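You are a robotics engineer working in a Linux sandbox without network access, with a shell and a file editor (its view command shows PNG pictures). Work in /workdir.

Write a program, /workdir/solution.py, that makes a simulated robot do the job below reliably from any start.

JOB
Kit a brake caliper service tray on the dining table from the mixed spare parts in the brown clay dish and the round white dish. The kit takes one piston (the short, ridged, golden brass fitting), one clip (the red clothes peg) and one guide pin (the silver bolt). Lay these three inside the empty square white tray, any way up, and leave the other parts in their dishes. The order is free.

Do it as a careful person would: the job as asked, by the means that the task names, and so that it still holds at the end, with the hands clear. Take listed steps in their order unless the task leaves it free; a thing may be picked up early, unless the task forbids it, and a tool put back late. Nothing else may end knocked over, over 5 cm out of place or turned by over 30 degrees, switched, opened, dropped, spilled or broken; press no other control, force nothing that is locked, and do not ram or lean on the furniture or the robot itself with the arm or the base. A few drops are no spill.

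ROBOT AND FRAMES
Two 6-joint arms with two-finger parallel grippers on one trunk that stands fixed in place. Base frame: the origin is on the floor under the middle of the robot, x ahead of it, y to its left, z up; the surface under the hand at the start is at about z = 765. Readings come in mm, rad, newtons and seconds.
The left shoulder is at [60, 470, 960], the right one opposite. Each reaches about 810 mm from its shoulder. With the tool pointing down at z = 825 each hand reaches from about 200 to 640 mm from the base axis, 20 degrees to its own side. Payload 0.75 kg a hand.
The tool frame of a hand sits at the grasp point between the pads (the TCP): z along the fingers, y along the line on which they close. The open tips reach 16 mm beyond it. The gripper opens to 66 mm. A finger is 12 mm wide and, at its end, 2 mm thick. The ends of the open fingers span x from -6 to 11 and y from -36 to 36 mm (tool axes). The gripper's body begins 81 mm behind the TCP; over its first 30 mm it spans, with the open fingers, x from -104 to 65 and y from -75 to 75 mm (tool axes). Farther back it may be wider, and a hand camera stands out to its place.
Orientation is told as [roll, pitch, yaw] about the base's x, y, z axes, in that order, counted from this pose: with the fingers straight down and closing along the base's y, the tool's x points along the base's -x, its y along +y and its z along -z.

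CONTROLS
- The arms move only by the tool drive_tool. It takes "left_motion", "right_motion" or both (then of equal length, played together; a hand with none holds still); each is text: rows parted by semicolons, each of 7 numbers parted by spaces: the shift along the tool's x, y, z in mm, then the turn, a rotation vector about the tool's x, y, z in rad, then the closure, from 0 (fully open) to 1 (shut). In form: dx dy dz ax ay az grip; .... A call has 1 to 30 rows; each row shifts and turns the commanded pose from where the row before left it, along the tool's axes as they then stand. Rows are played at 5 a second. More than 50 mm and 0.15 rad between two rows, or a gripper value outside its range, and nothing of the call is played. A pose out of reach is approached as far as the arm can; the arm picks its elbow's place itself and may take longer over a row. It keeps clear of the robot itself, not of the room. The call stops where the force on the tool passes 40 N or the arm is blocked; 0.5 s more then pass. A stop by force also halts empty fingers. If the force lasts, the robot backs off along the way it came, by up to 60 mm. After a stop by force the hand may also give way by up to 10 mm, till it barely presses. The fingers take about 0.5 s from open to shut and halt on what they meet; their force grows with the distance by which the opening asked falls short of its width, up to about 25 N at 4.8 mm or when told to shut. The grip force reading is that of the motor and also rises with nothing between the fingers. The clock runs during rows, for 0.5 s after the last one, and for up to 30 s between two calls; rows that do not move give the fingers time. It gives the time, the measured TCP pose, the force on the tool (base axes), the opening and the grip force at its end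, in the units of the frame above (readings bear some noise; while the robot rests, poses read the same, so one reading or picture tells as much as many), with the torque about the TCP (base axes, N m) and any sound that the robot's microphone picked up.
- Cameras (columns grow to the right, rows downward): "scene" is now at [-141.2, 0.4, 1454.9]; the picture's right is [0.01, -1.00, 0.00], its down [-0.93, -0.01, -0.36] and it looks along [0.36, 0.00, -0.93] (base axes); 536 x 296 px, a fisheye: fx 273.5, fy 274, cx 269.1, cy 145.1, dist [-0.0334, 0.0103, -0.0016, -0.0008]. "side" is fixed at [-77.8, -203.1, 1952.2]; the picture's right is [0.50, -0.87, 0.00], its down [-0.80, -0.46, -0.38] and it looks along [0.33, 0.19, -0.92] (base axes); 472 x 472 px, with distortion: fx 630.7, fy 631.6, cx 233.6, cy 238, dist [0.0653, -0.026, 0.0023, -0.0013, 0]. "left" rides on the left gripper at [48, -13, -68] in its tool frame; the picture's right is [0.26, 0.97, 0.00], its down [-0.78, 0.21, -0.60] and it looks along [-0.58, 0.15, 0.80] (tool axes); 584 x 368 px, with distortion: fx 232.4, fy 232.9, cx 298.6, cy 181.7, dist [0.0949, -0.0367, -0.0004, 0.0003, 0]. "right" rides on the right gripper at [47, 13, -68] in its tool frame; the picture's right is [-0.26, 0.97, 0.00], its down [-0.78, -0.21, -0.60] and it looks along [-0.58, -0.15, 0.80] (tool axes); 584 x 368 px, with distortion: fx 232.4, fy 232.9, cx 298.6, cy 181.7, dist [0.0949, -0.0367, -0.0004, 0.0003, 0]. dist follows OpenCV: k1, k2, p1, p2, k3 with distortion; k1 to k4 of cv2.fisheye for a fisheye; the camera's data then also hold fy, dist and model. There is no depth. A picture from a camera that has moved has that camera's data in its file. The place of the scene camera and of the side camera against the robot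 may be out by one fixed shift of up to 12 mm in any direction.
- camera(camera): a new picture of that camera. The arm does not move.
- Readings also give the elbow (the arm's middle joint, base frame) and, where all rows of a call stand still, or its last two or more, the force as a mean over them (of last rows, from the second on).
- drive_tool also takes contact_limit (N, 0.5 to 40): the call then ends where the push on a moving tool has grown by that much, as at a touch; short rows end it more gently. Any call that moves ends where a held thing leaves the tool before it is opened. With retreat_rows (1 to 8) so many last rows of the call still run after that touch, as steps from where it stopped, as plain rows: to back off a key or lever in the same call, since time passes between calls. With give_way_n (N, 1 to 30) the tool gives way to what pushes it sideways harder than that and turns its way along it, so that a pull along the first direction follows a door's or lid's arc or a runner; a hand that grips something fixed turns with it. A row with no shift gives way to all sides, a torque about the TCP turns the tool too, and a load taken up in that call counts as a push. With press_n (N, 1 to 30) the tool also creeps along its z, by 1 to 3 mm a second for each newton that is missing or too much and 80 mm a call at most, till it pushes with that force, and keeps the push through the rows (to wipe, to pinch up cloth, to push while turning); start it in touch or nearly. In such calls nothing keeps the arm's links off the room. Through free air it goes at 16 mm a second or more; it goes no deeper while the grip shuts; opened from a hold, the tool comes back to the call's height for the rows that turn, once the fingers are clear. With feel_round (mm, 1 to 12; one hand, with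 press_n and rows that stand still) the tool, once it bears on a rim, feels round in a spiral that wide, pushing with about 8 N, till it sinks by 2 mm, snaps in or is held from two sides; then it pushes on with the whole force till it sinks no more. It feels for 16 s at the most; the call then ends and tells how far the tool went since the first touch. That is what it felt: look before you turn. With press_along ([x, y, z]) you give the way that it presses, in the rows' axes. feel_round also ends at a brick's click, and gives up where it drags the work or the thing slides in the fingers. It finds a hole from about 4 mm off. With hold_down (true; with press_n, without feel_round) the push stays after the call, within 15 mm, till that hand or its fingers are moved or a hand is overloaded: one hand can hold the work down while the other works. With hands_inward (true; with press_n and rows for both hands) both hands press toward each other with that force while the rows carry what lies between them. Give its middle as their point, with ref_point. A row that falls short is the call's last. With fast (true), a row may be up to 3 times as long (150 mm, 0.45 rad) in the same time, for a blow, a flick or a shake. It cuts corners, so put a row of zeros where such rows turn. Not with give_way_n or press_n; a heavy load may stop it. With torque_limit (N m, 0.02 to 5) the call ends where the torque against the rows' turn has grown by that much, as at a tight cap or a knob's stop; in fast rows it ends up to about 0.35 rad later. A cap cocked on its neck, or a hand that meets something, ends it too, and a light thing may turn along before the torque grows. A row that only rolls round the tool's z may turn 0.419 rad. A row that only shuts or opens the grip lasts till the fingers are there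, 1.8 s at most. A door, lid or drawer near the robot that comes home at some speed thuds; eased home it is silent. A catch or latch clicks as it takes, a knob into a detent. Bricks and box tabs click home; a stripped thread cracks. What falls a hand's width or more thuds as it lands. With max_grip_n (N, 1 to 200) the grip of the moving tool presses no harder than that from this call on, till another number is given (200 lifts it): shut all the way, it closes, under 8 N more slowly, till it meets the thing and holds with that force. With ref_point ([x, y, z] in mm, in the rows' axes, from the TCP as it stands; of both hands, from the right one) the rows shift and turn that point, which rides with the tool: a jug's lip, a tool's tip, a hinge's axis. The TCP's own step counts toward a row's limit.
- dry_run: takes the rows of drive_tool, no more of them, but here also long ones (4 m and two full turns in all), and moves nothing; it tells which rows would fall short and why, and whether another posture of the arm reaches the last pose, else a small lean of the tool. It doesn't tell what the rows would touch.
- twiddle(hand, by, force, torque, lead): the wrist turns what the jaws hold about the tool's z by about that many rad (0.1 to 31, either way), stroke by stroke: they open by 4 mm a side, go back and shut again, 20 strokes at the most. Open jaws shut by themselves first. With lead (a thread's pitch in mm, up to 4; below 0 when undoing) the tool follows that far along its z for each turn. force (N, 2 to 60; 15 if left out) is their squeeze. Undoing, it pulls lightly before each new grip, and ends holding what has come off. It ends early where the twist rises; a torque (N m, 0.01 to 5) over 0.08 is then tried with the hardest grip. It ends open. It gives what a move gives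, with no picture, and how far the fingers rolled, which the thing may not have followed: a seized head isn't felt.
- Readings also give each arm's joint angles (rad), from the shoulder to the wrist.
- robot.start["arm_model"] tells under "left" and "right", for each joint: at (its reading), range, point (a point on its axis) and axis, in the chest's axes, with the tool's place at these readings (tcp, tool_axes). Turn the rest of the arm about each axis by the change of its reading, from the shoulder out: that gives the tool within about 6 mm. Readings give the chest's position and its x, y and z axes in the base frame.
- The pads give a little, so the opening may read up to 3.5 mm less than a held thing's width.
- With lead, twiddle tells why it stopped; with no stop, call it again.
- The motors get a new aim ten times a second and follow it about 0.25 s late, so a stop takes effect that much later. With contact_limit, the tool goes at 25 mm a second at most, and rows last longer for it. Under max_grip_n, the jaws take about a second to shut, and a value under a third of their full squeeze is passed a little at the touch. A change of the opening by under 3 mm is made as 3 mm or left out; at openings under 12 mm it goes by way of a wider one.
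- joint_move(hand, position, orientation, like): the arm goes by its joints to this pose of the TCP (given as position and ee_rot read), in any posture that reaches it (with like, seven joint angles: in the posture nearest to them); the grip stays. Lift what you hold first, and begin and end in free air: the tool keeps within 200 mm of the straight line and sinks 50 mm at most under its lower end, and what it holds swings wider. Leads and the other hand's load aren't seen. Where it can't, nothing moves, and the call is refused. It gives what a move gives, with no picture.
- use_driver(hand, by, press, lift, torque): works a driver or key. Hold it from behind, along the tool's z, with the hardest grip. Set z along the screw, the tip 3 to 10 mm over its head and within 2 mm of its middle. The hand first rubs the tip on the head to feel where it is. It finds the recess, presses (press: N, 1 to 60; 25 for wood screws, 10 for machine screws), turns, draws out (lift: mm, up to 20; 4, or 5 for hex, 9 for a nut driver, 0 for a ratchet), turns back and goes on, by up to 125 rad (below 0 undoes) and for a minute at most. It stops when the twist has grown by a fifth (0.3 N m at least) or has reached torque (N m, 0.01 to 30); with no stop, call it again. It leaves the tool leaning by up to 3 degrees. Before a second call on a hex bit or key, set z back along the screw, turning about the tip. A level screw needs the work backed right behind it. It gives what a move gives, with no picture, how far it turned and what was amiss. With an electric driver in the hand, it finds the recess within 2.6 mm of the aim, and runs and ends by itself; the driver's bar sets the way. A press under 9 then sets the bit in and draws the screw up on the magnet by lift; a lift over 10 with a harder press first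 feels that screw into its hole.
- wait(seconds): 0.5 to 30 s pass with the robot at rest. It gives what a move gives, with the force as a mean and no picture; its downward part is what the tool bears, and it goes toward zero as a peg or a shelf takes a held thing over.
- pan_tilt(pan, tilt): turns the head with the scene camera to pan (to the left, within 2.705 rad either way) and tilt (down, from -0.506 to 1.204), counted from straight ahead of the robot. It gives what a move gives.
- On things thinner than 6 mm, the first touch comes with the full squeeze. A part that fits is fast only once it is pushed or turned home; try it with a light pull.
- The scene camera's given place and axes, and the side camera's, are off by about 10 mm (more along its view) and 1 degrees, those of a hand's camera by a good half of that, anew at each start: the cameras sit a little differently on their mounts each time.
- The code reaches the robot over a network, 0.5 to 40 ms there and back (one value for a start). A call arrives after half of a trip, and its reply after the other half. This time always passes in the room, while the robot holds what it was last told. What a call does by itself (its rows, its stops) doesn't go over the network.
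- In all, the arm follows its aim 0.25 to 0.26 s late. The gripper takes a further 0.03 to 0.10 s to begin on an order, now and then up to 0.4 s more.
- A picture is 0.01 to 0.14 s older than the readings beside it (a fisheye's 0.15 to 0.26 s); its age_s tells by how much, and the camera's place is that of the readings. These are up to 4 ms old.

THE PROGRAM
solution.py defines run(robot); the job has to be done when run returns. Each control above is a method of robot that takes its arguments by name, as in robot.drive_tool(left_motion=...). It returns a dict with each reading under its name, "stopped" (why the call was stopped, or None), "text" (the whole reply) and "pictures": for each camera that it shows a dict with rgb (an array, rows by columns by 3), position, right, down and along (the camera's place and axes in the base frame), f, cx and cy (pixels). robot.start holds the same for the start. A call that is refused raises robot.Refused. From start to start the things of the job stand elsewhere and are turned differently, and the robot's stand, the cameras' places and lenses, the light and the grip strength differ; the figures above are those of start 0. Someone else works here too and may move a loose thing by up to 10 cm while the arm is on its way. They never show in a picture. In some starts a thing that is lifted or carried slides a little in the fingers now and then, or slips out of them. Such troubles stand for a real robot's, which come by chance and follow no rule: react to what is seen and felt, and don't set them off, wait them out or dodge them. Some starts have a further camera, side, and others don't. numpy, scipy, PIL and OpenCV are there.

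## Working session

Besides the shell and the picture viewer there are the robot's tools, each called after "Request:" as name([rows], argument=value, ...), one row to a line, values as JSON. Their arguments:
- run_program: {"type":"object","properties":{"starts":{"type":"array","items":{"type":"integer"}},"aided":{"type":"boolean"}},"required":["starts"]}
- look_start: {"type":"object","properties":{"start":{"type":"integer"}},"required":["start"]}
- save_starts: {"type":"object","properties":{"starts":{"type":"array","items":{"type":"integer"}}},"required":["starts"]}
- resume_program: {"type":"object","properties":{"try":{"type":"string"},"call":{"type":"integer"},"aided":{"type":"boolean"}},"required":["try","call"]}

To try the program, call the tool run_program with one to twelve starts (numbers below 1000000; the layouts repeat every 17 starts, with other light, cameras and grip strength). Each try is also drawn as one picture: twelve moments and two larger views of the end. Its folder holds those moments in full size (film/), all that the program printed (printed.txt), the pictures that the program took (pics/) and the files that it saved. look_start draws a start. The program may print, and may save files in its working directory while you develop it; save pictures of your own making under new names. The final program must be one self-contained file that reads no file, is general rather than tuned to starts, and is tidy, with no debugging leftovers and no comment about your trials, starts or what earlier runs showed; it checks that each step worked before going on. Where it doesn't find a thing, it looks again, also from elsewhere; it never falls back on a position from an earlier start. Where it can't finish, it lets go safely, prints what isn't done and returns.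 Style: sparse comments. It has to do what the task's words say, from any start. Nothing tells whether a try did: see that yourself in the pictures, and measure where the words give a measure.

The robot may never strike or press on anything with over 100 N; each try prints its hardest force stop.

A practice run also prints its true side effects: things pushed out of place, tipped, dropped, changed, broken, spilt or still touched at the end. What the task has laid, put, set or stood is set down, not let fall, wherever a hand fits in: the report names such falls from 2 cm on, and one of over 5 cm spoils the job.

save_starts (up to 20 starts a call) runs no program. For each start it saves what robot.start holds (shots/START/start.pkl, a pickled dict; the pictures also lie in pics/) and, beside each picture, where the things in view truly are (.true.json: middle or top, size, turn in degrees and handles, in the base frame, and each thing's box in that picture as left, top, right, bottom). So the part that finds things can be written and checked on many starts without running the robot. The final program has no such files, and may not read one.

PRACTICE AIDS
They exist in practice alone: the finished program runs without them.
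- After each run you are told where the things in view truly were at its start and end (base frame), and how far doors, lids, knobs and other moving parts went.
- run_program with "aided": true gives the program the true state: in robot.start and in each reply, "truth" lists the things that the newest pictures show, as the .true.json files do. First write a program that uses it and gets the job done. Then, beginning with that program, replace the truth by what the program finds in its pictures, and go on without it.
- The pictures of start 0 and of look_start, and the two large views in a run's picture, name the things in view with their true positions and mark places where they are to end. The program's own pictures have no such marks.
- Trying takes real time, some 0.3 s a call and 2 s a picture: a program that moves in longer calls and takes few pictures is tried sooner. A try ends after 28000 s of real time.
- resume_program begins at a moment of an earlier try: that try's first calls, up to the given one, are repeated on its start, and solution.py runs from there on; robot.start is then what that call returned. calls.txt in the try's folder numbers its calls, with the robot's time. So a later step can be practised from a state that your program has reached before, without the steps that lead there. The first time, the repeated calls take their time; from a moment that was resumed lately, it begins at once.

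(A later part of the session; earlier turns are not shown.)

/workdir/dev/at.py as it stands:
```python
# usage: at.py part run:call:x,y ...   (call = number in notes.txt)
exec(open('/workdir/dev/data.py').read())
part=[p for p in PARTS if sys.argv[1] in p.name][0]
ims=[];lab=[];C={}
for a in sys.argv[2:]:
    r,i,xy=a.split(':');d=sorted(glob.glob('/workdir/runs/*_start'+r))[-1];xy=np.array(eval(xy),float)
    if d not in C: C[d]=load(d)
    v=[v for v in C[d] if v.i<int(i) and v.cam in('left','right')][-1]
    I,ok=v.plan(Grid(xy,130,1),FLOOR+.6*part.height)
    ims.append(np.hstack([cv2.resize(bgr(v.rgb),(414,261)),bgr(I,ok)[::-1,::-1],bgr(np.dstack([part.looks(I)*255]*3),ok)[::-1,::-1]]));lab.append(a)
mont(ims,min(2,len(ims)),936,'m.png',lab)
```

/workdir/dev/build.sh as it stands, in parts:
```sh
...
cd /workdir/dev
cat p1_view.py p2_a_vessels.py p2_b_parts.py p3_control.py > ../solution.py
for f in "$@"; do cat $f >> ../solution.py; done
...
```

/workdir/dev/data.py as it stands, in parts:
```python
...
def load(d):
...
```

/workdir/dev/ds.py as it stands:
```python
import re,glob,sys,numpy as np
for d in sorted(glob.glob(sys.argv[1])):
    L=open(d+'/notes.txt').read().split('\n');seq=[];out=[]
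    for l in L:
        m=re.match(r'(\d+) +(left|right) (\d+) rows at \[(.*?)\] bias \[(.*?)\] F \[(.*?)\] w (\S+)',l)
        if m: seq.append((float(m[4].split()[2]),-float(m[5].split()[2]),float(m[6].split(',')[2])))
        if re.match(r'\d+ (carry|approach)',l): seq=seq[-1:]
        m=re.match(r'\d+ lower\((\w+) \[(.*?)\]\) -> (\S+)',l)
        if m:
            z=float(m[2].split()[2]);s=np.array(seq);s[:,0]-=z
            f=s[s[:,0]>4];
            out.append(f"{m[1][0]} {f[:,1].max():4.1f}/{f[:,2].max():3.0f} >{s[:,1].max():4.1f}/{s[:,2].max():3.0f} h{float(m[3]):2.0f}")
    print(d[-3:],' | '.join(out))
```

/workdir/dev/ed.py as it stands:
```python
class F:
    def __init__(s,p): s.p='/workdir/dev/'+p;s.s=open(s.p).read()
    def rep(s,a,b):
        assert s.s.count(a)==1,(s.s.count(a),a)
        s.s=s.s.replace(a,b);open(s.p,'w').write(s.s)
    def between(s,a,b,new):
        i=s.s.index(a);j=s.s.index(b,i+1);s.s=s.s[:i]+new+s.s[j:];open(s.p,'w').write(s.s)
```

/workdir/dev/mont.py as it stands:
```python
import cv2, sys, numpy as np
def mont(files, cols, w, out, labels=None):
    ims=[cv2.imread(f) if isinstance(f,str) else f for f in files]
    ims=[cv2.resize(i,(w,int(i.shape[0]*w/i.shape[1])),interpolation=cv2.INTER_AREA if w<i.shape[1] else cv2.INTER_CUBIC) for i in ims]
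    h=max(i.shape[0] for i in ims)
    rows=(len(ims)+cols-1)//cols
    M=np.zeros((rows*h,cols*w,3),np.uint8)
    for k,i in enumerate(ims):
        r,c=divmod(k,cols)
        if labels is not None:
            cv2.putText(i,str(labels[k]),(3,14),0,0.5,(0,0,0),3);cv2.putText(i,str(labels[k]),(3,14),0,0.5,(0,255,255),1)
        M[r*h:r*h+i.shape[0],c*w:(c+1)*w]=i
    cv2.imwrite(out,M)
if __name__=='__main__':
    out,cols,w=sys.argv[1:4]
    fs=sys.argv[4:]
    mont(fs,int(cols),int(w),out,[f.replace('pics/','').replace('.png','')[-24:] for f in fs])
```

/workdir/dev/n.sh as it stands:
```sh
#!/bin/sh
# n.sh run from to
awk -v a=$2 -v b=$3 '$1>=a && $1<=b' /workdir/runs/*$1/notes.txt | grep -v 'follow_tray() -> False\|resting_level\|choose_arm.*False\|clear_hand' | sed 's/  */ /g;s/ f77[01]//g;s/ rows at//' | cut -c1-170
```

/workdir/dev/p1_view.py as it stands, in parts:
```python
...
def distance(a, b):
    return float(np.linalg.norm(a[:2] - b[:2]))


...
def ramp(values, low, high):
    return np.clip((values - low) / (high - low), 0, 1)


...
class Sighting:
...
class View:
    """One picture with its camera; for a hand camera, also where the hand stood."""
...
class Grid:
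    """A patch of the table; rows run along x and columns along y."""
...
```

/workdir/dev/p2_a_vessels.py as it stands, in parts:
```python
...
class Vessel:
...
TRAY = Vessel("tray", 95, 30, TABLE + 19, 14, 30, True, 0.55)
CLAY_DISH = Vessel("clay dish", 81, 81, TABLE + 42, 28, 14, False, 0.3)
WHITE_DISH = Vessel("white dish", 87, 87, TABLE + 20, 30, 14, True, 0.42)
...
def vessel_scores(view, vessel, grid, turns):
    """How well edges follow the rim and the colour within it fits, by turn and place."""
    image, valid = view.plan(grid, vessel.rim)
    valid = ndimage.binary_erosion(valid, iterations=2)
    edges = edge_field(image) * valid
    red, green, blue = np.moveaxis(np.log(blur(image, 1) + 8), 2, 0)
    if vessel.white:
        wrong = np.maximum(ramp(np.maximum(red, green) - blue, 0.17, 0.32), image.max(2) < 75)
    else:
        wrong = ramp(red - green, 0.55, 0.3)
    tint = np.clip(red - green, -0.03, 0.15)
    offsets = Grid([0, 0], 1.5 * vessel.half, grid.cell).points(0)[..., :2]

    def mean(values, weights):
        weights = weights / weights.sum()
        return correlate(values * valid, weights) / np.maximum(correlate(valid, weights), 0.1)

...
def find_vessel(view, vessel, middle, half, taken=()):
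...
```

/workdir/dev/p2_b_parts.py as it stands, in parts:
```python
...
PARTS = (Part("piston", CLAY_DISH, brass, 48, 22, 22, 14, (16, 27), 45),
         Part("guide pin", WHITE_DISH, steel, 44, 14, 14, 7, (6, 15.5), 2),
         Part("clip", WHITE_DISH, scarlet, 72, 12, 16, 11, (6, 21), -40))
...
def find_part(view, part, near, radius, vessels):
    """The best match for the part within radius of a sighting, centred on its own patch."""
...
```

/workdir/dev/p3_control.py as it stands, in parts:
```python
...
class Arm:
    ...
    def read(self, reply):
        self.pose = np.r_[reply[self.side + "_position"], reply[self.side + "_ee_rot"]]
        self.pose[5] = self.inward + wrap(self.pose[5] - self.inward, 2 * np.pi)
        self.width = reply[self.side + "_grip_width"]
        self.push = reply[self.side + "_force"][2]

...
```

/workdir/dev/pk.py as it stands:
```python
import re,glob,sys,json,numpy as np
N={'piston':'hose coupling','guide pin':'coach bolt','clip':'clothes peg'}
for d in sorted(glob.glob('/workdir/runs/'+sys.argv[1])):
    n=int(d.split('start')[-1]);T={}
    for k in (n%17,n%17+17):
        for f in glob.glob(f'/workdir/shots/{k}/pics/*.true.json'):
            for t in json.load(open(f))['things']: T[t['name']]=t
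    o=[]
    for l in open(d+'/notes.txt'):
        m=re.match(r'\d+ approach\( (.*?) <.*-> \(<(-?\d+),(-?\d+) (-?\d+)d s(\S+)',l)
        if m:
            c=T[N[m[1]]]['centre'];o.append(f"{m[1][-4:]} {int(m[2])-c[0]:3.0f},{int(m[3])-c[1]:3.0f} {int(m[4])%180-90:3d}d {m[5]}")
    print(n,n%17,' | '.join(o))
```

Request:
run_program(starts=[1001,2002,3003,4004,50005,60006,70007,800008,900009,123456,654321,777777])

```text
start 1001: the program ran to its end; ended at 170 s after 126 calls; force stops 0; side effects: none; picture: runs/010_start1001/film.png
truly, at the start (base frame, mm): hose coupling middle [385.0, 177.0, 782.0], turned -90.0 degrees; enamel tray middle [370.0, -23.0, 776.0], turned -90.0 degrees; clothes peg middle [340.0, -223.0, 773.0], turned -90.0 degrees; coach bolt middle [405.0, -223.0, 777.0], turned -90.0 degrees; clay casserole dish middle [410.0, 177.0, 787.0], turned -90.0 degrees; battery cell middle [440.0, 177.0, 778.0], turned -90.0 degrees; clothes peg jaw middle [340.0, -228.0, 781.0], turned to -0.0 degrees (shut 0.0, open 11.0); saucer dish middle [370.0, -223.0, 777.0], turned -90.0 degrees; hex nut middle [373.0, -263.0, 774.0], turned -90.0 degrees; basil plant middle [592.0, -176.0, 943.0], turned -82.0 degrees; plant saucer middle [595.0, -178.0, 774.0], turned -82.0 degrees
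truly, at the end (base frame, mm): hose coupling middle [414.0, -3.0, 781.0], turned -90.0 degrees; enamel tray middle [370.0, -23.0, 776.0], turned -90.0 degrees; clothes peg middle [332.0, -22.0, 773.0], turned -89.0 degrees; coach bolt middle [370.0, -34.0, 777.0], turned -89.0 degrees; hex nut middle [373.0, -263.0, 774.0], turned -90.0 degrees; saucer dish middle [370.0, -223.0, 777.0], turned -90.0 degrees; clay casserole dish middle [408.0, 178.0, 787.0], turned -90.0 degrees; battery cell middle [438.0, 177.0, 778.0], turned -91.0 degrees; basil plant middle [592.0, -176.0, 943.0], turned -82.0 degrees
truly, parts that move: clothes peg jaw turns from 0 (shut) to 11 (open) degrees: -0 at the start, -0 to -0 on the way, -0 at the end
The piston, the clip and the guide pin lie in the tray.

start 2002: the program ran to its end; ended at 176 s after 129 calls; force stops 0; side effects: none; picture: runs/010_start2002/film.png
truly, at the start (base frame, mm): hose coupling middle [385.0, 146.0, 782.0], turned -90.0 degrees; enamel tray middle [370.0, -54.0, 776.0], turned -90.0 degrees; clothes peg middle [340.0, -254.0, 773.0], turned -90.0 degrees; coach bolt middle [405.0, -254.0, 777.0], turned -90.0 degrees; clay casserole dish middle [410.0, 146.0, 787.0], turned -90.0 degrees; battery cell middle [440.0, 146.0, 778.0], turned -90.0 degrees; clothes peg jaw middle [340.0, -259.0, 781.0], turned to -0.0 degrees (shut 0.0, open 11.0); hex nut middle [373.0, -294.0, 774.0], turned -90.0 degrees; saucer dish middle [370.0, -254.0, 777.0], turned -90.0 degrees; basil plant middle [592.0, -206.0, 943.0], turned -82.0 degrees; plant saucer middle [595.0, -208.0, 774.0], turned -82.0 degrees
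truly, at the end (base frame, mm): hose coupling middle [412.0, -25.0, 781.0], turned -87.0 degrees; enamel tray middle [369.0, -54.0, 776.0], turned -90.0 degrees; clothes peg middle [335.0, -56.0, 773.0], turned -89.0 degrees; coach bolt middle [371.0, -53.0, 777.0], turned -90.0 degrees; hex nut middle [374.0, -295.0, 774.0], turned -90.0 degrees; saucer dish middle [370.0, -255.0, 777.0], turned -90.0 degrees; clay casserole dish middle [407.0, 148.0, 787.0], turned -90.0 degrees; battery cell middle [437.0, 148.0, 778.0], turned -90.0 degrees; basil plant middle [591.0, -205.0, 943.0], turned -82.0 degrees
truly, parts that move: clothes peg jaw turns from 0 (shut) to 11 (open) degrees: -0 at the start, -0 to -0 on the way, -0 at the end
The piston, the clip and the guide pin lie in the tray.

start 3003: the program ran to its end; ended at 175 s after 127 calls; force stops 0; side effects: none; picture: runs/010_start3003/film.png
truly, at the start (base frame, mm): hose coupling middle [385.0, 92.0, 782.0], turned -90.0 degrees; enamel tray middle [370.0, -108.0, 776.0], turned -90.0 degrees; clothes peg middle [340.0, -308.0, 773.0], turned -90.0 degrees; coach bolt middle [405.0, -308.0, 777.0], turned -90.0 degrees; clay casserole dish middle [410.0, 92.0, 787.0], turned -90.0 degrees; battery cell middle [440.0, 92.0, 778.0], turned -90.0 degrees; hex nut middle [373.0, -348.0, 774.0], turned -90.0 degrees; clothes peg jaw middle [340.0, -313.0, 781.0], turned to -0.0 degrees (shut 0.0, open 11.0); saucer dish middle [370.0, -308.0, 777.0], turned -90.0 degrees; basil plant middle [592.0, -261.0, 943.0], turned -82.0 degrees; plant saucer middle [595.0, -263.0, 774.0], turned -82.0 degrees
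truly, at the end (base frame, mm): hose coupling middle [407.0, -85.0, 781.0], turned -86.0 degrees; enamel tray middle [370.0, -108.0, 776.0], turned -90.0 degrees; clothes peg middle [335.0, -116.0, 773.0], turned -91.0 degrees; coach bolt middle [370.0, -123.0, 777.0], turned -90.0 degrees; hex nut middle [373.0, -348.0, 774.0], turned -90.0 degrees; saucer dish middle [370.0, -309.0, 777.0], turned -90.0 degrees; basil plant middle [592.0, -261.0, 943.0], turned -82.0 degrees; clothes peg jaw middle [335.0, -121.0, 781.0], turned to -0.0 degrees (shut 0.0, open 11.0); plant saucer middle [595.0, -263.0, 774.0], turned -82.0 degrees; clay casserole dish middle [410.0, 93.0, 787.0], turned -90.0 degrees
truly, parts that move: clothes peg jaw turns from 0 (shut) to 11 (open) degrees: -0 at the start, -0 to -0 on the way, -0 at the end
The piston, the clip and the guide pin lie in the tray.

start 4004: the program ran to its end; ended at 176 s after 130 calls; force stops 0; side effects: none; picture: runs/010_start4004/film.png
truly, at the start (base frame, mm): hose coupling middle [385.0, 212.0, 782.0], turned -90.0 degrees; enamel tray middle [370.0, 12.0, 776.0], turned -90.0 degrees; clothes peg middle [340.0, -188.0, 773.0], turned -90.0 degrees; coach bolt middle [405.0, -188.0, 777.0], turned -90.0 degrees; clay casserole dish middle [410.0, 212.0, 787.0], turned -90.0 degrees; clothes peg jaw middle [340.0, -193.0, 781.0], turned to -0.0 degrees (shut 0.0, open 11.0); saucer dish middle [370.0, -188.0, 777.0], turned -90.0 degrees; hex nut middle [373.0, -228.0, 774.0], turned -90.0 degrees; battery cell middle [440.0, 212.0, 778.0], turned -90.0 degrees; basil plant middle [592.0, -141.0, 943.0], turned -82.0 degrees; plant saucer middle [595.0, -143.0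, 774.0], turned -82.0 degrees
truly, at the end (base frame, mm): hose coupling middle [414.0, 28.0, 781.0], turned -90.0 degrees; enamel tray middle [371.0, 13.0, 776.0], turned -90.0 degrees; clothes peg middle [336.0, 5.0, 773.0], turned -89.0 degrees; coach bolt middle [373.0, 4.0, 777.0], turned -89.0 degrees; hex nut middle [372.0, -228.0, 774.0], turned -90.0 degrees; clay casserole dish middle [411.0, 212.0, 787.0], turned -91.0 degrees; saucer dish middle [370.0, -188.0, 777.0], turned -90.0 degrees; battery cell middle [441.0, 212.0, 778.0], turned -91.0 degrees
truly, parts that move: clothes peg jaw turns from 0 (shut) to 11 (open) degrees: -0 at the start, -0 to -0 on the way, -0 at the end
The piston, the clip and the guide pin lie in the tray.

start 50005: the program ran to its end; ended at 175 s after 137 calls; force stops 0; side effects: none; picture: runs/010_start50005/film.png
truly, at the start (base frame, mm): hose coupling middle [385.0, 389.0, 782.0], turned -90.0 degrees; enamel tray middle [370.0, 189.0, 776.0], turned -90.0 degrees; clothes peg middle [340.0, -11.0, 773.0], turned -90.0 degrees; coach bolt middle [405.0, -11.0, 777.0], turned -90.0 degrees; clay casserole dish middle [410.0, 389.0, 787.0], turned -90.0 degrees; clothes peg jaw middle [340.0, -16.0, 781.0], turned to -0.0 degrees (shut 0.0, open 11.0); hex nut middle [373.0, -51.0, 774.0], turned -90.0 degrees; saucer dish middle [370.0, -11.0, 777.0], turned -90.0 degrees; battery cell middle [440.0, 389.0, 778.0], turned -90.0 degrees; basil plant middle [592.0, 37.0, 943.0], turned -82.0 degrees; plant saucer middle [595.0, 35.0, 774.0], turned -82.0 degrees; woven tablecloth middle [703.0, 277.0, 717.0], its own corners [[128.0, 974.0, 464.0], [230.0, -577.0, 532.0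], [1236.0, -541.0, 530.0], [1203.0, 1015.0, 472.0]], 63% lying open
truly, at the end (base frame, mm): hose coupling middle [412.0, 206.0, 781.0], turned -90.0 degrees; enamel tray middle [370.0, 189.0, 776.0], turned -90.0 degrees; clothes peg middle [333.0, 190.0, 773.0], turned -90.0 degrees; coach bolt middle [366.0, 204.0, 777.0], turned -89.0 degrees; clay casserole dish middle [412.0, 388.0, 787.0], turned -90.0 degrees; battery cell middle [442.0, 388.0, 778.0], turned -90.0 degrees; clothes peg jaw middle [333.0, 185.0, 781.0], turned to -0.0 degrees (shut 0.0, open 11.0)
truly, parts that move: clothes peg jaw turns from 0 (shut) to 11 (open) degrees: -0 at the start, -0 to -0 on the way, -0 at the end
SETBACK 51 approach it was lost from view
The piston, the clip and the guide pin lie in the tray.

start 60006: the program ran to its end; ended at 175 s after 128 calls; force stops 0; side effects: none; picture: runs/010_start60006/film.png
truly, at the start (base frame, mm): hose coupling middle [385.0, 146.0, 782.0], turned -90.0 degrees; enamel tray middle [370.0, -54.0, 776.0], turned -90.0 degrees; coach bolt middle [405.0, -254.0, 777.0], turned -90.0 degrees; clay casserole dish middle [410.0, 146.0, 787.0], turned -90.0 degrees; battery cell middle [440.0, 146.0, 778.0], turned -90.0 degrees; hex nut middle [373.0, -294.0, 774.0], turned -90.0 degrees; clothes peg jaw middle [340.0, -259.0, 781.0], turned to -0.0 degrees (shut 0.0, open 11.0); saucer dish middle [370.0, -254.0, 777.0], turned -90.0 degrees; basil plant middle [592.0, -206.0, 943.0], turned -82.0 degrees; plant saucer middle [595.0, -208.0, 774.0], turned -82.0 degrees
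truly, at the end (base frame, mm): hose coupling middle [419.0, -25.0, 781.0], turned -89.0 degrees; enamel tray middle [370.0, -54.0, 776.0], turned -90.0 degrees; clothes peg middle [335.0, -52.0, 773.0], turned -91.0 degrees; coach bolt middle [374.0, -52.0, 777.0], turned -90.0 degrees; hex nut middle [372.0, -294.0, 774.0], turned -90.0 degrees; saucer dish middle [369.0, -255.0, 777.0], turned -90.0 degrees; clay casserole dish middle [410.0, 146.0, 787.0], turned -90.0 degrees; battery cell middle [440.0, 146.0, 778.0], turned -90.0 degrees; basil plant middle [591.0, -206.0, 943.0], turned -82.0 degrees
truly, parts that move: clothes peg jaw turns from 0 (shut) to 11 (open) degrees: -0 at the start, -0 to -0 on the way, -0 at the end
The piston, the clip and the guide pin lie in the tray.

start 70007: the program ran to its end; ended at 182 s after 139 calls; force stops 0; side effects: none; picture: runs/010_start70007/film.png
truly, at the start (base frame, mm): hose coupling middle [547.0, 250.0, 782.0], turned -90.0 degrees; enamel tray middle [530.0, 62.0, 776.0], turned 92.0 degrees; clothes peg middle [502.0, -150.0, 773.0], turned -90.0 degrees; coach bolt middle [567.0, -150.0, 777.0], turned -90.0 degrees; clothes peg jaw middle [502.0, -155.0, 781.0], turned to -0.0 degrees (shut 0.0, open 11.0); saucer dish middle [532.0, -150.0, 777.0], turned -90.0 degrees; hex nut middle [535.0, -190.0, 774.0], turned -90.0 degrees; basil plant middle [754.0, -103.0, 943.0], turned -82.0 degrees
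truly, at the end (base frame, mm): hose coupling middle [576.0, 78.0, 781.0], turned -85.0 degrees; enamel tray middle [531.0, 63.0, 776.0], turned 92.0 degrees; clothes peg middle [493.0, 58.0, 773.0], turned -92.0 degrees; coach bolt middle [531.0, 56.0, 777.0], turned -93.0 degrees; clay casserole dish middle [573.0, 250.0, 787.0], turned -90.0 degrees; hex nut middle [535.0, -190.0, 774.0], turned -90.0 degrees; battery cell middle [603.0, 250.0, 778.0], turned -90.0 degrees
truly, parts that move: clothes peg jaw turns from 0 (shut) to 11 (open) degrees: -0 at the start, -0 to -0 on the way, -0 at the end
The piston, the clip and the guide pin lie in the tray.

start 800008: the program ran to its end; ended at 157 s after 125 calls; force stops 0; side effects: none; picture: runs/010_start800008/film.png
truly, at the start (base frame, mm): hose coupling middle [385.0, 380.0, 782.0], turned -90.0 degrees; enamel tray middle [370.0, 180.0, 776.0], turned -90.0 degrees; clothes peg middle [340.0, -20.0, 773.0], turned -90.0 degrees; coach bolt middle [405.0, -20.0, 777.0], turned -90.0 degrees; clothes peg jaw middle [340.0, -25.0, 781.0], turned to -0.0 degrees (shut 0.0, open 11.0); saucer dish middle [370.0, -20.0, 777.0], turned -90.0 degrees; hex nut middle [373.0, -60.0, 774.0], turned -90.0 degrees; clay casserole dish middle [410.0, 380.0, 787.0], turned -90.0 degrees; battery cell middle [440.0, 380.0, 778.0], turned -90.0 degrees; basil plant middle [592.0, 27.0, 943.0], turned -82.0 degrees; plant saucer middle [595.0, 25.0, 774.0], turned -82.0 degrees
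truly, at the end (base frame, mm): hose coupling middle [412.0, 194.0, 781.0], turned -94.0 degrees; enamel tray middle [368.0, 181.0, 776.0], turned -91.0 degrees; clothes peg middle [300.0, 175.0, 773.0], turned -92.0 degrees; coach bolt middle [354.0, 183.0, 777.0], turned -93.0 degrees; clay casserole dish middle [409.0, 380.0, 787.0], turned -90.0 degrees; battery cell middle [439.0, 380.0, 778.0], turned -90.0 degrees; clothes peg jaw middle [299.0, 169.0, 781.0], turned to -0.0 degrees (shut 0.0, open 11.0)
truly, parts that move: clothes peg jaw turns from 0 (shut) to 11 (open) degrees: -0 at the start, -0 to -0 on the way, -0 at the end
The piston, the clip and the guide pin lie in the tray.

start 900009: the program ran to its end; ended at 173 s after 132 calls; force stops 0; side effects: none; picture: runs/010_start900009/film.png
truly, at the start (base frame, mm): hose coupling middle [385.0, 204.0, 782.0], turned -90.0 degrees; enamel tray middle [370.0, 4.0, 776.0], turned -90.0 degrees; clothes peg middle [340.0, -196.0, 773.0], turned -90.0 degrees; coach bolt middle [405.0, -196.0, 777.0], turned -90.0 degrees; clay casserole dish middle [410.0, 204.0, 787.0], turned -90.0 degrees; battery cell middle [440.0, 204.0, 778.0], turned -90.0 degrees; clothes peg jaw middle [340.0, -201.0, 781.0], turned to -0.0 degrees (shut 0.0, open 11.0); saucer dish middle [370.0, -196.0, 777.0], turned -90.0 degrees; hex nut middle [373.0, -236.0, 774.0], turned -90.0 degrees; basil plant middle [592.0, -148.0, 943.0], turned -82.0 degrees; plant saucer middle [595.0, -150.0, 774.0], turned -82.0 degrees
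truly, at the end (base frame, mm): hose coupling middle [407.0, 8.0, 781.0], turned -92.0 degrees; enamel tray middle [370.0, 4.0, 776.0], turned -90.0 degrees; clothes peg middle [325.0, -3.0, 773.0], turned -90.0 degrees; coach bolt middle [361.0, -1.0, 777.0], turned -90.0 degrees; hex nut middle [372.0, -236.0, 774.0], turned -90.0 degrees; saucer dish middle [369.0, -196.0, 777.0], turned -90.0 degrees; clay casserole dish middle [407.0, 204.0, 787.0], turned -91.0 degrees; battery cell middle [437.0, 204.0, 778.0], turned -91.0 degrees
truly, parts that move: clothes peg jaw turns from 0 (shut) to 11 (open) degrees: -0 at the start, -0 to -0 on the way, -0 at the end
The piston, the clip and the guide pin lie in the tray.

start 123456: the program ran to its end; ended at 185 s after 138 calls; force stops 0; side effects: none; picture: runs/010_start123456/film.png
truly, at the start (base frame, mm): hose coupling middle [385.0, 286.0, 782.0], turned -90.0 degrees; enamel tray middle [363.0, 90.0, 776.0], turned -174.0 degrees; clothes peg middle [340.0, -114.0, 773.0], turned -90.0 degrees; coach bolt middle [405.0, -114.0, 777.0], turned -90.0 degrees; clothes peg jaw middle [340.0, -119.0, 781.0], turned to -0.0 degrees (shut 0.0, open 11.0); saucer dish middle [370.0, -114.0, 777.0], turned -90.0 degrees; hex nut middle [373.0, -154.0, 774.0], turned -90.0 degrees; basil plant middle [592.0, -66.0, 943.0], turned -82.0 degrees; plant saucer middle [595.0, -68.0, 774.0], turned -82.0 degrees; clay casserole dish middle [410.0, 286.0, 787.0], turned -90.0 degrees; battery cell middle [440.0, 286.0, 778.0], turned -90.0 degrees
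truly, at the end (base frame, mm): hose coupling middle [403.0, 108.0, 781.0], turned -82.0 degrees; enamel tray middle [363.0, 89.0, 776.0], turned -173.0 degrees; clothes peg middle [334.0, 91.0, 773.0], turned -83.0 degrees; coach bolt middle [368.0, 85.0, 777.0], turned -82.0 degrees; clay casserole dish middle [408.0, 286.0, 787.0], turned -91.0 degrees; battery cell middle [438.0, 286.0, 778.0], turned -91.0 degrees; hex nut middle [373.0, -154.0, 774.0], turned -90.0 degrees; saucer dish middle [370.0, -114.0, 777.0], turned -90.0 degrees; clothes peg jaw middle [335.0, 86.0, 781.0], turned to -0.0 degrees (shut 0.0, open 11.0)
truly, parts that move: clothes peg jaw turns from 0 (shut) to 11 (open) degrees: -0 at the start, -0 to -0 on the way, -0 at the end
The piston, the clip and the guide pin lie in the tray.

start 654321: the program ran to its end; ended at 156 s after 124 calls; force stops 0; side effects: none; picture: runs/010_start654321/film.png
truly, at the start (base frame, mm): hose coupling middle [385.0, 389.0, 782.0], turned -90.0 degrees; enamel tray middle [370.0, 189.0, 776.0], turned -90.0 degrees; clothes peg middle [340.0, -11.0, 773.0], turned -90.0 degrees; coach bolt middle [405.0, -11.0, 777.0], turned -90.0 degrees; clothes peg jaw middle [340.0, -16.0, 781.0], turned to -0.0 degrees (shut 0.0, open 11.0); hex nut middle [373.0, -51.0, 774.0], turned -90.0 degrees; saucer dish middle [370.0, -11.0, 777.0], turned -90.0 degrees; clay casserole dish middle [410.0, 389.0, 787.0], turned -90.0 degrees; basil plant middle [592.0, 37.0, 943.0], turned -82.0 degrees; battery cell middle [440.0, 389.0, 778.0], turned -90.0 degrees; plant saucer middle [595.0, 35.0, 774.0], turned -82.0 degrees
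truly, at the end (base frame, mm): hose coupling middle [412.0, 206.0, 781.0], turned -92.0 degrees; enamel tray middle [370.0, 189.0, 776.0], turned -90.0 degrees; clothes peg middle [326.0, 201.0, 773.0], turned -87.0 degrees; coach bolt middle [366.0, 198.0, 777.0], turned -86.0 degrees; clay casserole dish middle [408.0, 389.0, 787.0], turned -92.0 degrees; battery cell middle [438.0, 388.0, 778.0], turned -91.0 degrees; clothes peg jaw middle [326.0, 195.0, 781.0], turned to -0.0 degrees (shut 0.0, open 11.0)
truly, parts that move: clothes peg jaw turns from 0 (shut) to 11 (open) degrees: -0 at the start, -0 to -0 on the way, -0 at the end
The piston, the clip and the guide pin lie in the tray.

start 777777: the program ran to its end; ended at 180 s after 135 calls; force stops 0; side effects: none; picture: runs/010_start777777/film.png
truly, at the start (base frame, mm): hose coupling middle [501.0, 250.0, 782.0], turned -90.0 degrees; enamel tray middle [486.0, 50.0, 776.0], turned -90.0 degrees; clothes peg middle [456.0, -150.0, 773.0], turned -90.0 degrees; coach bolt middle [521.0, -150.0, 777.0], turned -90.0 degrees; clothes peg jaw middle [456.0, -155.0, 781.0], turned to -0.0 degrees (shut 0.0, open 11.0); saucer dish middle [486.0, -150.0, 777.0], turned -90.0 degrees; hex nut middle [489.0, -190.0, 774.0], turned -90.0 degrees; basil plant middle [707.0, -103.0, 943.0], turned -82.0 degrees; plant saucer middle [710.0, -105.0, 774.0], turned -82.0 degrees; clay casserole dish middle [526.0, 250.0, 787.0], turned -90.0 degrees; battery cell middle [556.0, 250.0, 778.0], turned -90.0 degrees
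truly, at the end (base frame, mm): hose coupling middle [533.0, 61.0, 781.0], turned -90.0 degrees; enamel tray middle [487.0, 51.0, 776.0], turned -90.0 degrees; clothes peg middle [449.0, 45.0, 773.0], turned -91.0 degrees; coach bolt middle [486.0, 41.0, 777.0], turned -92.0 degrees; clay casserole dish middle [527.0, 250.0, 787.0], turned -90.0 degrees; hex nut middle [488.0, -191.0, 774.0], turned -89.0 degrees; battery cell middle [557.0, 250.0, 778.0], turned -90.0 degrees; saucer dish middle [484.0, -151.0, 777.0], turned -89.0 degrees
truly, parts that move: clothes peg jaw turns from 0 (shut) to 11 (open) degrees: -0 at the start, -0 to -0 on the way, -0 at the end
The piston, the clip and the guide pin lie in the tray.
```

```bash
cd /workdir; dev/n.sh 010_start50005 45 51 | grep -v find_vessel; echo; dev/n.sh 010_start800008 40 125 | grep 'inspect_tray\|carry\|lower\|100)\| 70)\|True\|approach'; cd dev; python pk.py '010*'; python ds.py '/workdir/runs/010*'
```

```text
45 find_part( piston <374,206 -6d s0.87> 100) -> <415,214 87d s0.89> 
45 find_part( piston <379,216 -3d s1.03> 100) -> <419,228 88d s0.89> 
45 inspect_tray( (130 240)) -> None <370,198 -3d s0.00>{piston:<40,13 88d s0.89>}
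46 left 8 [348.7 62.8 972.1 0.3 0.5 -89.8] bias [-1.3 -2.8 -1.6] F [-12.2, 18.5, -5.9] w 66.0
47 find_part( guide pin <375,-5 0d s0.00> 130) -> <417,-2 87d s0.85> 
47 search( guide pin) -> <417,-2 87d s0.85> 
48 left 4 [409.3 30.4 889.7 4.1 -7.1 -92.6] bias [ 0.6 -2.4 -0.4] F [-14.7, 16.2, -0.4] w 66.0
49 find_part( guide pin <417,-2 87d s0.85> 30) -> <411,-5 88d s0.66> 
50 left 5 [412.6 1.1 828.6 3.8 -7.1 -92.5] bias [-1.8 -3.3 -0.3] F [-11.6, 15.0, 2.6] w 42.0
51 find_part( guide pin <411,-5 88d s0.66> 22) -> <409,-21 86d s0.18> 
51 approach( guide pin <417,-2 87d s0.85> 32) !! it was lost from view
51 pick( guide pin <417,-2 87d s0.85> 0) !! it was lost from view
51 transfer( guide pin 0) !! it was lost from view

44 find_vessel( tray [369.5 182.8] 70) -> <362,173 6d s0.39> 
44 find_vessel( tray [369.5 182.8] 70) -> <352,173 0d s0.68> 
45 find_part( piston <352,173 0d s0.68> 100) -> <403,193 -88d s0.65> 
45 find_part( piston <352,173 0d s0.68> 100) -> <397,185 89d s0.83> 
45 inspect_tray( (130 240)) -> None <352,173 0d s0.00>{piston:<45,13 89d s0.83>}
51 approach( guide pin <388,-19 -87d s0.58> 32) -> (<401,-17 -87d s0.59> [400.1 -18. 790.9 4. -10. -87.2]) 
57 lower(left [400.1 -18. 790.9 4. -10. -87.2]) -> 0.9 
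64 carry( [355. 179.1 796. 0. 0. -90. ] .) -> None 
73 lower(left [355. 179.1 796. 0. 0. -90. ]) -> -0.7 
83 find_vessel( tray [352. 172.8] 70) -> <360,213 6d s0.34> 
83 find_vessel( tray [352. 172.8] 70) -> <352,173 3d s0.70> 
84 find_part( guide pin <352,173 3d s0.70> 100) -> <346,179 88d s0.69> 
84 find_part( guide pin <352,173 3d s0.70> 100) -> <337,173 88d s0.70> 
84 find_part( piston <352,173 3d s0.70> 100) -> <402,195 -86d s0.63> 
84 find_part( piston <352,173 3d s0.70> 100) -> <395,189 89d s0.86> 
84 inspect_tray( (130 240)) -> None <352,173 3d s0.00>{guide pin:<-15,0 88d s0.70> piston:<43,16 89d s0.86>}
90 approach( clip <322,-17 -89d s0.96> 30) -> (<333,-9 -89d s0.76> [332.8 -11.5 789.5 2. 0. -88.9]) 
98 lower(left [332.8 -11.5 789.5 2. 0. -88.9]) -> 1.4 
105 carry( [301.1 182.1 792. 0. 0. -87. ] .) -> None 
114 lower(left [301.1 182.1 792. 0. 0. -87. ]) -> -1.1 
123 find_vessel( tray [352. 172.8] 70) -> <360,178 3d s0.38> 
123 find_vessel( tray [352. 172.8] 70) -> <350,175 0d s0.68> 
124 find_part( clip <350,175 0d s0.68> 100) -> <291,175 -89d s0.70> 
124 find_part( clip <350,175 0d s0.68> 100) -> <281,171 90d s0.70> 
124 find_part( guide pin <350,175 0d s0.68> 100) -> <344,182 -89d s0.66> 
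124 find_part( guide pin <350,175 0d s0.68> 100) -> <336,176 -90d s0.53> 
124 find_part( piston <350,175 0d s0.68> 100) -> <401,194 89d s0.51> 
124 find_part( piston <350,175 0d s0.68> 100) -> <393,187 89d s0.75> 
124 inspect_tray( (130 240)) -> None <350,175 0d s0.00>{clip:<-59,-1 -89d s0.70> guide pin:<-5,7 -89d s0.66> piston:<43,12 89d s0.75>}
1001 15 ston   0, -7   5d 0.68 |  pin  -2,  4  -5d 0.89 | clip   0,  2  -2d 0.84
123456 2 ston  -1, -2  -4d 0.82 |  pin   1,  7   6d 0.81 | clip  -1,  8   3d 0.90
2002 13 ston  -1,  5  -9d 0.88 |  pin  -3,  2  -8d 0.54 | clip  -4,  7  -2d 0.85
3003 11 ston   1,  3   4d 0.78 |  pin   1,  5   4d 0.64 | clip   1, -1   4d 0.90
4004 9 ston   1, -1  -4d 0.85 |  pin   0, -2   2d 0.80 | clip  -1,  0   2d 0.90
50005 8 ston  -1,  0  -4d 0.88 | clip   5, 19  -3d 0.29 |  pin   2, -3  -3d 0.39
60006 13 ston  -1,  0  -9d 0.86 |  pin  -3,  4  -2d 0.74 | clip  -4,  7  -2d 0.91
654321 8 ston  -1, -2  -6d 0.78 |  pin   0,  5  -1d 0.53 | clip   5,  5  -1d 0.93
70007 1 ston   1, -3  -4d 0.67 |  pin   0,  0  -1d 0.82 | clip   2,  2   0d 0.89
777777 10 ston   1, -6   0d 0.87 |  pin  -1,  1   6d 0.74 | clip   0,  2   1d 0.86
800008 5 ston  -1, -3   3d 0.70 |  pin  -4,  3   3d 0.59 | clip  -7, 11   1d 0.76
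900009 12 ston  -3,  4   4d 0.77 |  pin   1,  1  -2d 0.84 | clip  -2,  3  -3d 0.83
001 l  9.3/  6 >10.1/  6 h 1 | l 10.7/  6 >10.7/  6 h 0 | r  5.9/  6 > 5.9/  6 h 0 | r  6.7/  5 > 6.7/  5 h 1 | r  5.9/  6 > 5.9/  6 h-0 | r  6.0/  6 > 6.0/  6 h 1
456 l  7.7/  6 > 7.7/  6 h 0 | l  7.3/  5 > 7.5/  6 h-0 | r  9.2/  6 > 9.2/  6 h 0 | r 10.2/  6 >12.8/  7 h 0 | r 10.1/  6 >10.1/  6 h 1 | r 10.1/  6 >12.8/  7 h 1
002 l  9.4/  6 > 9.4/  6 h 0 | l  9.1/  5 > 9.1/  6 h 0 | r  7.4/  6 > 7.4/  6 h-1 | r  5.3/  5 >12.0/ 13 h 2 | r  7.6/  7 > 7.6/  7 h-0 | r  5.2/  5 > 5.4/  6 h 0
003 l 10.3/  6 >10.6/  7 h 1 | l 11.0/  5 >11.0/  5 h-1 | r  6.9/  7 > 6.9/  7 h 0 | r  4.6/  5 > 4.6/  6 h 0 | r  6.7/  7 > 6.7/  7 h 0 | r  4.6/  5 > 5.1/  5 h 1
004 l  8.0/  5 > 8.0/  6 h 1 | l  8.8/  6 > 8.8/  6 h-1 | r  9.8/  6 >10.4/  7 h-0 | r 10.3/  6 >10.3/  6 h 0 | r 10.0/  6 >10.0/  6 h 0 | r  9.3/  6 >14.7/  9 h 1
005 l  5.3/  6 > 5.3/  6 h 1 | l  6.8/  5 > 6.8/  6 h-0 | l  4.5/  6 > 4.5/  6 h 0 | l  7.3/  7 > 7.3/  7 h-1 | l  4.2/  6 > 4.6/  6 h-1 | l  6.3/  6 > 6.3/  6 h-0
006 l  5.4/  5 > 6.2/  5 h 1 | l  9.9/  5 >10.1/  5 h 0 | r  7.2/  6 > 7.2/  6 h-0 | r  4.6/  5 > 6.6/  8 h 1 | r  6.4/  7 > 6.4/  7 h-1 | r  0.8/  4 > 2.8/  5 h 1
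321 l  6.7/  7 > 6.7/  7 h 0 | l  5.7/  6 > 6.2/  6 h 1 | l  5.1/  6 > 5.1/  6 h-0 | l  6.1/  6 > 6.1/  6 h 1 | l  3.9/  6 > 3.9/  6 h-1 | l  5.9/  6 > 5.9/  6 h-0
007 l  0.9/  6 > 0.9/  6 h-1 | l -3.1/  6 >-3.1/  6 h-2 | r  8.8/  6 > 8.8/  6 h-1 | r  9.8/  6 > 9.8/  6 h-0 | r  9.7/  6 > 9.7/  6 h-1 | r  9.7/  6 > 9.7/  6 h-0
777 l  6.5/  6 > 6.5/  6 h 0 | l  5.4/  5 > 5.8/  5 h-0 | r  8.5/  6 > 8.9/  6 h-0 | r  8.0/  6 > 8.0/  6 h 1 | r  9.2/  6 > 9.2/  6 h 0 | r  7.2/  5 > 9.3/  6 h 1
008 l  6.9/  7 > 6.9/  7 h 0 | l  6.3/  4 > 6.7/  7 h-0 | l  5.8/  6 > 6.2/  6 h 1 | l  6.9/  6 > 6.9/  6 h-1 | l  6.0/  6 > 7.5/  7 h 1 | l  6.5/  6 > 6.5/  6 h-1
009 l  9.2/  6 >10.8/  9 h 0 | l 10.4/  5 >10.4/  8 h-0 | r  6.9/  6 > 7.7/  6 h 0 | r  8.1/  6 > 8.1/  6 h-0 | r  8.4/  6 > 8.4/  6 h-1 | r  8.4/  6 > 8.4/  6 h-0
```

```bash
cd /workdir/dev; grep ' 22)' ../runs/010_start50005/notes.txt | cut -c1-110; python at.py pin 50005:51:411,-7 50005:104:411,-7; cp m.png m1.png;  python at.py clip 50005:65:345,-7 800008:44:360,175; python -c "
import cv2,numpy as np
cv2.imwrite('m.png',np.vstack([cv2.imread('m1.png'),cv2.imread('m.png')]))"
```

```text
17 find_part( piston <382,397 87d s0.88 f771> 22) -> <384,389 86d s0.88 f771> 
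51 find_part( guide pin <411,-5 88d s0.66 f771> 22) -> <409,-21 86d s0.18 f771> 
65 find_part( clip <348,8 88d s0.55 f771> 22) -> <345,8 87d s0.29 f771> 
103 find_part( guide pin <411,-6 88d s0.40 f771> 22) -> <407,-14 87d s0.39 f771> 
```

View /workdir/dev/m.png

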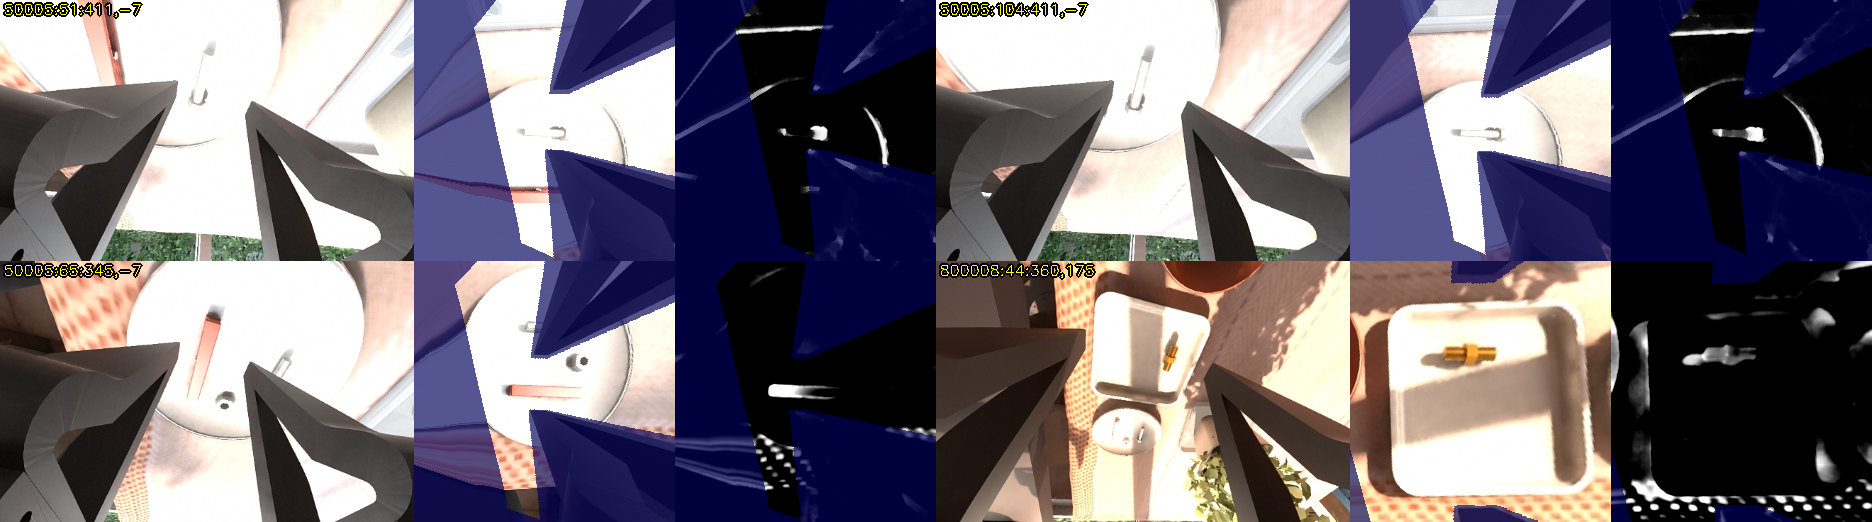

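```bash
cd /workdir/dev; cat > mk.py <<'E'
# builds sets.pkl: part looks and vessel looks from the notes of unaided runs
exec(open('/workdir/dev/data.py').read())
N={'piston':'hose coupling','guide pin':'coach bolt','clip':'clothes peg','tray':'enamel tray','clay dish':'clay casserole dish','white dish':'saucer dish'}
def truth(n):
    T={}
    for k in (n%17,n%17+17):
        for f in glob.glob(f'/workdir/shots/{k}/pics/*.true.json'):
            for t in json.load(open(f))['things']: T[t['name']]=t
    return {k:(np.array(T[v]['centre'][:2]),np.radians(T[v]['yaw'])) for k,v in N.items()}
def looks(pats):
    P=[];Vs=[]
    for d in sorted(sum((glob.glob('/workdir/runs/'+p) for p in pats),[])):
        n=int(d.split('start')[-1]);T=truth(n);V=load(d)
        for v in V: v.T=T
        Vs.append(('head',[v for v in V if v.cam=='scene' and v.i>=0][0]))
        cnt={}
        for l in open(d+'/notes.txt'):
            m=re.match(r'(\d+) find_part\( (.*?) <(-?\d+),(-?\d+) (-?\d+)d.*> (\d+)\) -> <(-?\d+),(-?\d+) (-?\d+)d s(\S+)',l)
            if not m: continue
            i=int(m[1]);H=[v for v in V if v.i<i and v.cam in('left','right')];r=int(m[6])
            k=cnt[(i,m[2])]=cnt.get((i,m[2]),0)+1
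            v=H[-2] if r==100 and k==1 else H[-1]
            P.append((v,m[2],Sighting(np.array([m[3],m[4]],float),np.radians(int(m[5]))),r,np.array([m[7],m[8]],float)))
            if r==100 and m[2]=='piston': Vs.append(('near' if k==1 else 'far',v))
            if r==130: Vs.append(('dish '+m[2],v))
    return P,Vs
E
cat > tv3.py <<'E'
exec(open('/workdir/dev/mk.py').read())
P,Vs=looks(['00[678]_*','010_*']+sys.argv[1:])
R={}
for kind,v in Vs:
    for ves in ((TRAY,CLAY_DISH,WHITE_DISH) if kind=='head' else (TRAY,) if kind in('near','far') else (CLAY_DISH,) if 'piston' in kind else (WHITE_DISH,)):
        t=v.T[ves.name][0]
        if kind=='head':
            tk=[Sighting(v.T[o.name][0],0) for o in (TRAY,CLAY_DISH,WHITE_DISH)[:(TRAY,CLAY_DISH,WHITE_DISH).index(ves)]]
            s=find_vessel(v,ves,np.array([480.,0]),(220,540),tk);f=find_vessel(v,ves,np.array([480.,0]),(220,540),tk+[Sighting(t,0)]).score
        else: s=find_vessel(v,ves,t,70);f=0
        R.setdefault((kind,ves.name),[]).append((s.score,f,distance(s.xy,t),v.label))
for k,r in R.items():
    a=np.array([x[:3] for x in r])
    print(k,len(r),'true',np.percentile(a[:,0],[0,5,50]).round(2),r[np.argmin(a[:,0])][3],'false',a[:,1].max().round(2),'margin',(a[:,0]-a[:,1]).min().round(2),'err',np.percentile(a[:,2],[50,95,100]).round(),r[np.argmax(a[:,2])][3])
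E
time python tv3.py
```

```text
('head', 'tray') 31 true [0.72 0.74 0.96] 007_101 4 scene  false 0.5 margin 0.31 err [16. 31. 41.] 006_100 4 scene 
('head', 'clay dish') 31 true [0.45 0.49 0.62] 010_3003 4 scene  false 0.12 margin 0.53 err [18. 36. 42.] 006_100 4 scene 
('head', 'white dish') 31 true [0.5  0.52 0.63] 008_112 4 scene  false 0.39 margin 0.18 err [16. 27. 35.] 006_100 4 scene 
('near', 'tray') 122 true [0.34 0.63 0.84] 010_800008 80 left  false 0.0 margin 0.34 err [10. 27. 40.] 010_1001 43 left 
('far', 'tray') 122 true [0.62 0.73 0.98] 007_101 50 right  false 0.0 margin 0.62 err [13. 29. 34.] 008_115 123 right 
('dish piston', 'clay dish') 31 true [0.36 0.42 0.54] 010_2002 12 left  false 0.0 margin 0.36 err [12. 22. 23.] 010_2002 12 left 
('dish guide pin', 'white dish') 34 true [0.56 0.57 0.82] 007_108 53 right  false 0.0 margin 0.56 err [15. 25. 27.] 010_50005 98 left 
('dish clip', 'white dish') 33 true [0.46 0.52 0.84] 007_105 121 right  false 0.0 margin 0.46 err [15. 25. 27.] 010_50005 60 left 
real	7m37.790s
user	7m35.279s
sys	0m2.963s
```

```bash
cd /workdir/dev; python - <<'E'
from ed import F
c=F('p2_a_vessels.py')
c.rep('''        wrong = np.maximum(ramp(np.maximum(red, green) - blue, 0.17, 0.32), image.max(2) < 75)
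''','''        warmth = np.maximum(red, green) - blue
        cast = np.clip(np.median(warmth[valid]), 0.12, 0.35) if valid.any() else 0
        wrong = np.maximum(ramp(warmth - cast, 0.05, 0.2), image.max(2) < 75)
''')
E
sed -i 's/^for kind,v in Vs:/Vs=[x for i,x in enumerate(Vs) if x[0] not in("near","far") or i%3==0 or "800008" in x[1].label]\nfor kind,v in Vs:/' tv3.py
cat > tp3.py <<'E'
exec(open('/workdir/dev/mk.py').read())
P,Vs=looks(['00[678]_*','010_*'])
PN={p.name:p for p in PARTS}
_plan=View.plan;G=[0]
def plan(s,g,z):
    I,ok=_plan(s,g,z);return I+G[0]*ramp(I,215,255)**2,ok
View.plan=plan
R={}
for j,(v,name,near,r,xy) in enumerate(P):
    I,ok=_plan(v,Grid(xy,40,2),775.)
    sat=(I.max(2)[ok]>248).mean()
    if sat<0.25 or (r==100 and (j%3 or '006' in v.label)): continue
    o=[]
    for g in (0,40,80):
        G[0]=g;s=find_part(v,PN[name],Sighting(xy,0),22,{});o.append(s.score)
    R.setdefault((name,r),[]).append((o,v.label))
for k,r in sorted(R.items()):
    a=np.array([x[0] for x in r]);print(k,len(r),'min',a.min(0),'p10',np.percentile(a,10,axis=0),'med',np.median(a,0),'minmax',a.max(1).min().round(2),[r[i][1] for i in a.argmin(0)])
E
(python tv3.py > o1.txt &  python tp3.py > o2.txt; wait); cat o1.txt o2.txt
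```

```text
('head', 'tray') 31 true [0.73 0.77 0.96] 007_101 4 scene  false 0.5 margin 0.29 err [16. 31. 41.] 006_100 4 scene 
('head', 'clay dish') 31 true [0.45 0.49 0.62] 010_3003 4 scene  false 0.12 margin 0.53 err [18. 36. 42.] 006_100 4 scene 
('head', 'white dish') 31 true [0.52 0.52 0.65] 008_112 4 scene  false 0.41 margin 0.17 err [16. 27. 35.] 006_100 4 scene 
('dish piston', 'clay dish') 31 true [0.36 0.42 0.54] 010_2002 12 left  false 0.0 margin 0.36 err [12. 22. 23.] 010_2002 12 left 
('near', 'tray') 43 true [0.56 0.6  0.85] 010_800008 80 left  false 0.0 margin 0.56 err [11. 27. 34.] 008_115 51 right 
('dish guide pin', 'white dish') 34 true [0.57 0.6  0.83] 010_3003 57 right  false 0.0 margin 0.57 err [15. 25. 27.] 010_50005 98 left 
('dish clip', 'white dish') 33 true [0.46 0.53 0.84] 007_105 121 right  false 0.0 margin 0.46 err [15. 25. 27.] 010_50005 60 left 
('far', 'tray') 44 true [0.66 0.77 0.98] 010_2002 52 right  false 0.0 margin 0.66 err [14. 28. 30.] 007_108 85 right 
('clip', 22) 15 min [0.3 0.5 0.6] p10 [0.79 0.82 0.77] med [0.88 0.87 0.86] minmax 0.6 ['010_50005 64 left ', '010_50005 64 left ', '010_50005 64 left ']
('clip', 30) 18 min [0.56 0.81 0.74] p10 [0.88 0.87 0.78] med [0.97 0.97 0.91] minmax 0.82 ['010_50005 62 left ', '010_50005 62 left ', '007_101 91 right ']
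('clip', 100) 9 min [0.89 0.9  0.73] p10 [0.93 0.93 0.86] med [0.95 0.96 0.95] minmax 0.94 ['007_104 114 left ', '010_50005 95 left ', '010_50005 95 left ']
('clip', 130) 18 min [0.49 0.8  0.69] p10 [0.77 0.88 0.79] med [0.96 0.97 0.94] minmax 0.8 ['007_107 83 left ', '010_50005 60 left ', '010_50005 60 left ']
('guide pin', 22) 24 min [0.18 0.27 0.35] p10 [0.45 0.51 0.48] med [0.78 0.76 0.68] minmax 0.35 ['010_50005 50 left ', '010_50005 50 left ', '010_50005 50 left ']
('guide pin', 30) 22 min [0.41 0.55 0.48] p10 [0.61 0.68 0.59] med [0.79 0.79 0.75] minmax 0.56 ['010_50005 100 left ', '010_2002 57 right ', '007_108 55 right ']
('guide pin', 100) 14 min [0.58 0.25 0.2 ] p10 [0.65 0.64 0.43] med [0.82 0.74 0.66] minmax 0.58 ['010_654321 121 left ', '010_654321 121 left ', '010_654321 121 left ']
('guide pin', 130) 22 min [0.57 0.54 0.51] p10 [0.58 0.62 0.53] med [0.78 0.77 0.73] minmax 0.58 ['010_654321 47 left ', '010_2002 55 right ', '010_2002 55 right ']
('piston', 22) 1 min [0.67 0.59 0.48] p10 [0.67 0.59 0.48] med [0.67 0.59 0.48] minmax 0.67 ['010_1001 16 left ', '010_1001 16 left ', '010_1001 16 left ']
('piston', 100) 33 min [0.72 0.27 0.09] p10 [0.83 0.8  0.51] med [0.9  0.89 0.85] minmax 0.72 ['010_70007 45 left ', '010_800008 122 left ', '010_800008 122 left ']
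('piston', 130) 2 min [0.7  0.67 0.63] p10 [0.7  0.68 0.64] med [0.71 0.68 0.66] minmax 0.7 ['010_1001 12 left ', '010_800008 12 left ', '010_1001 12 left ']
```

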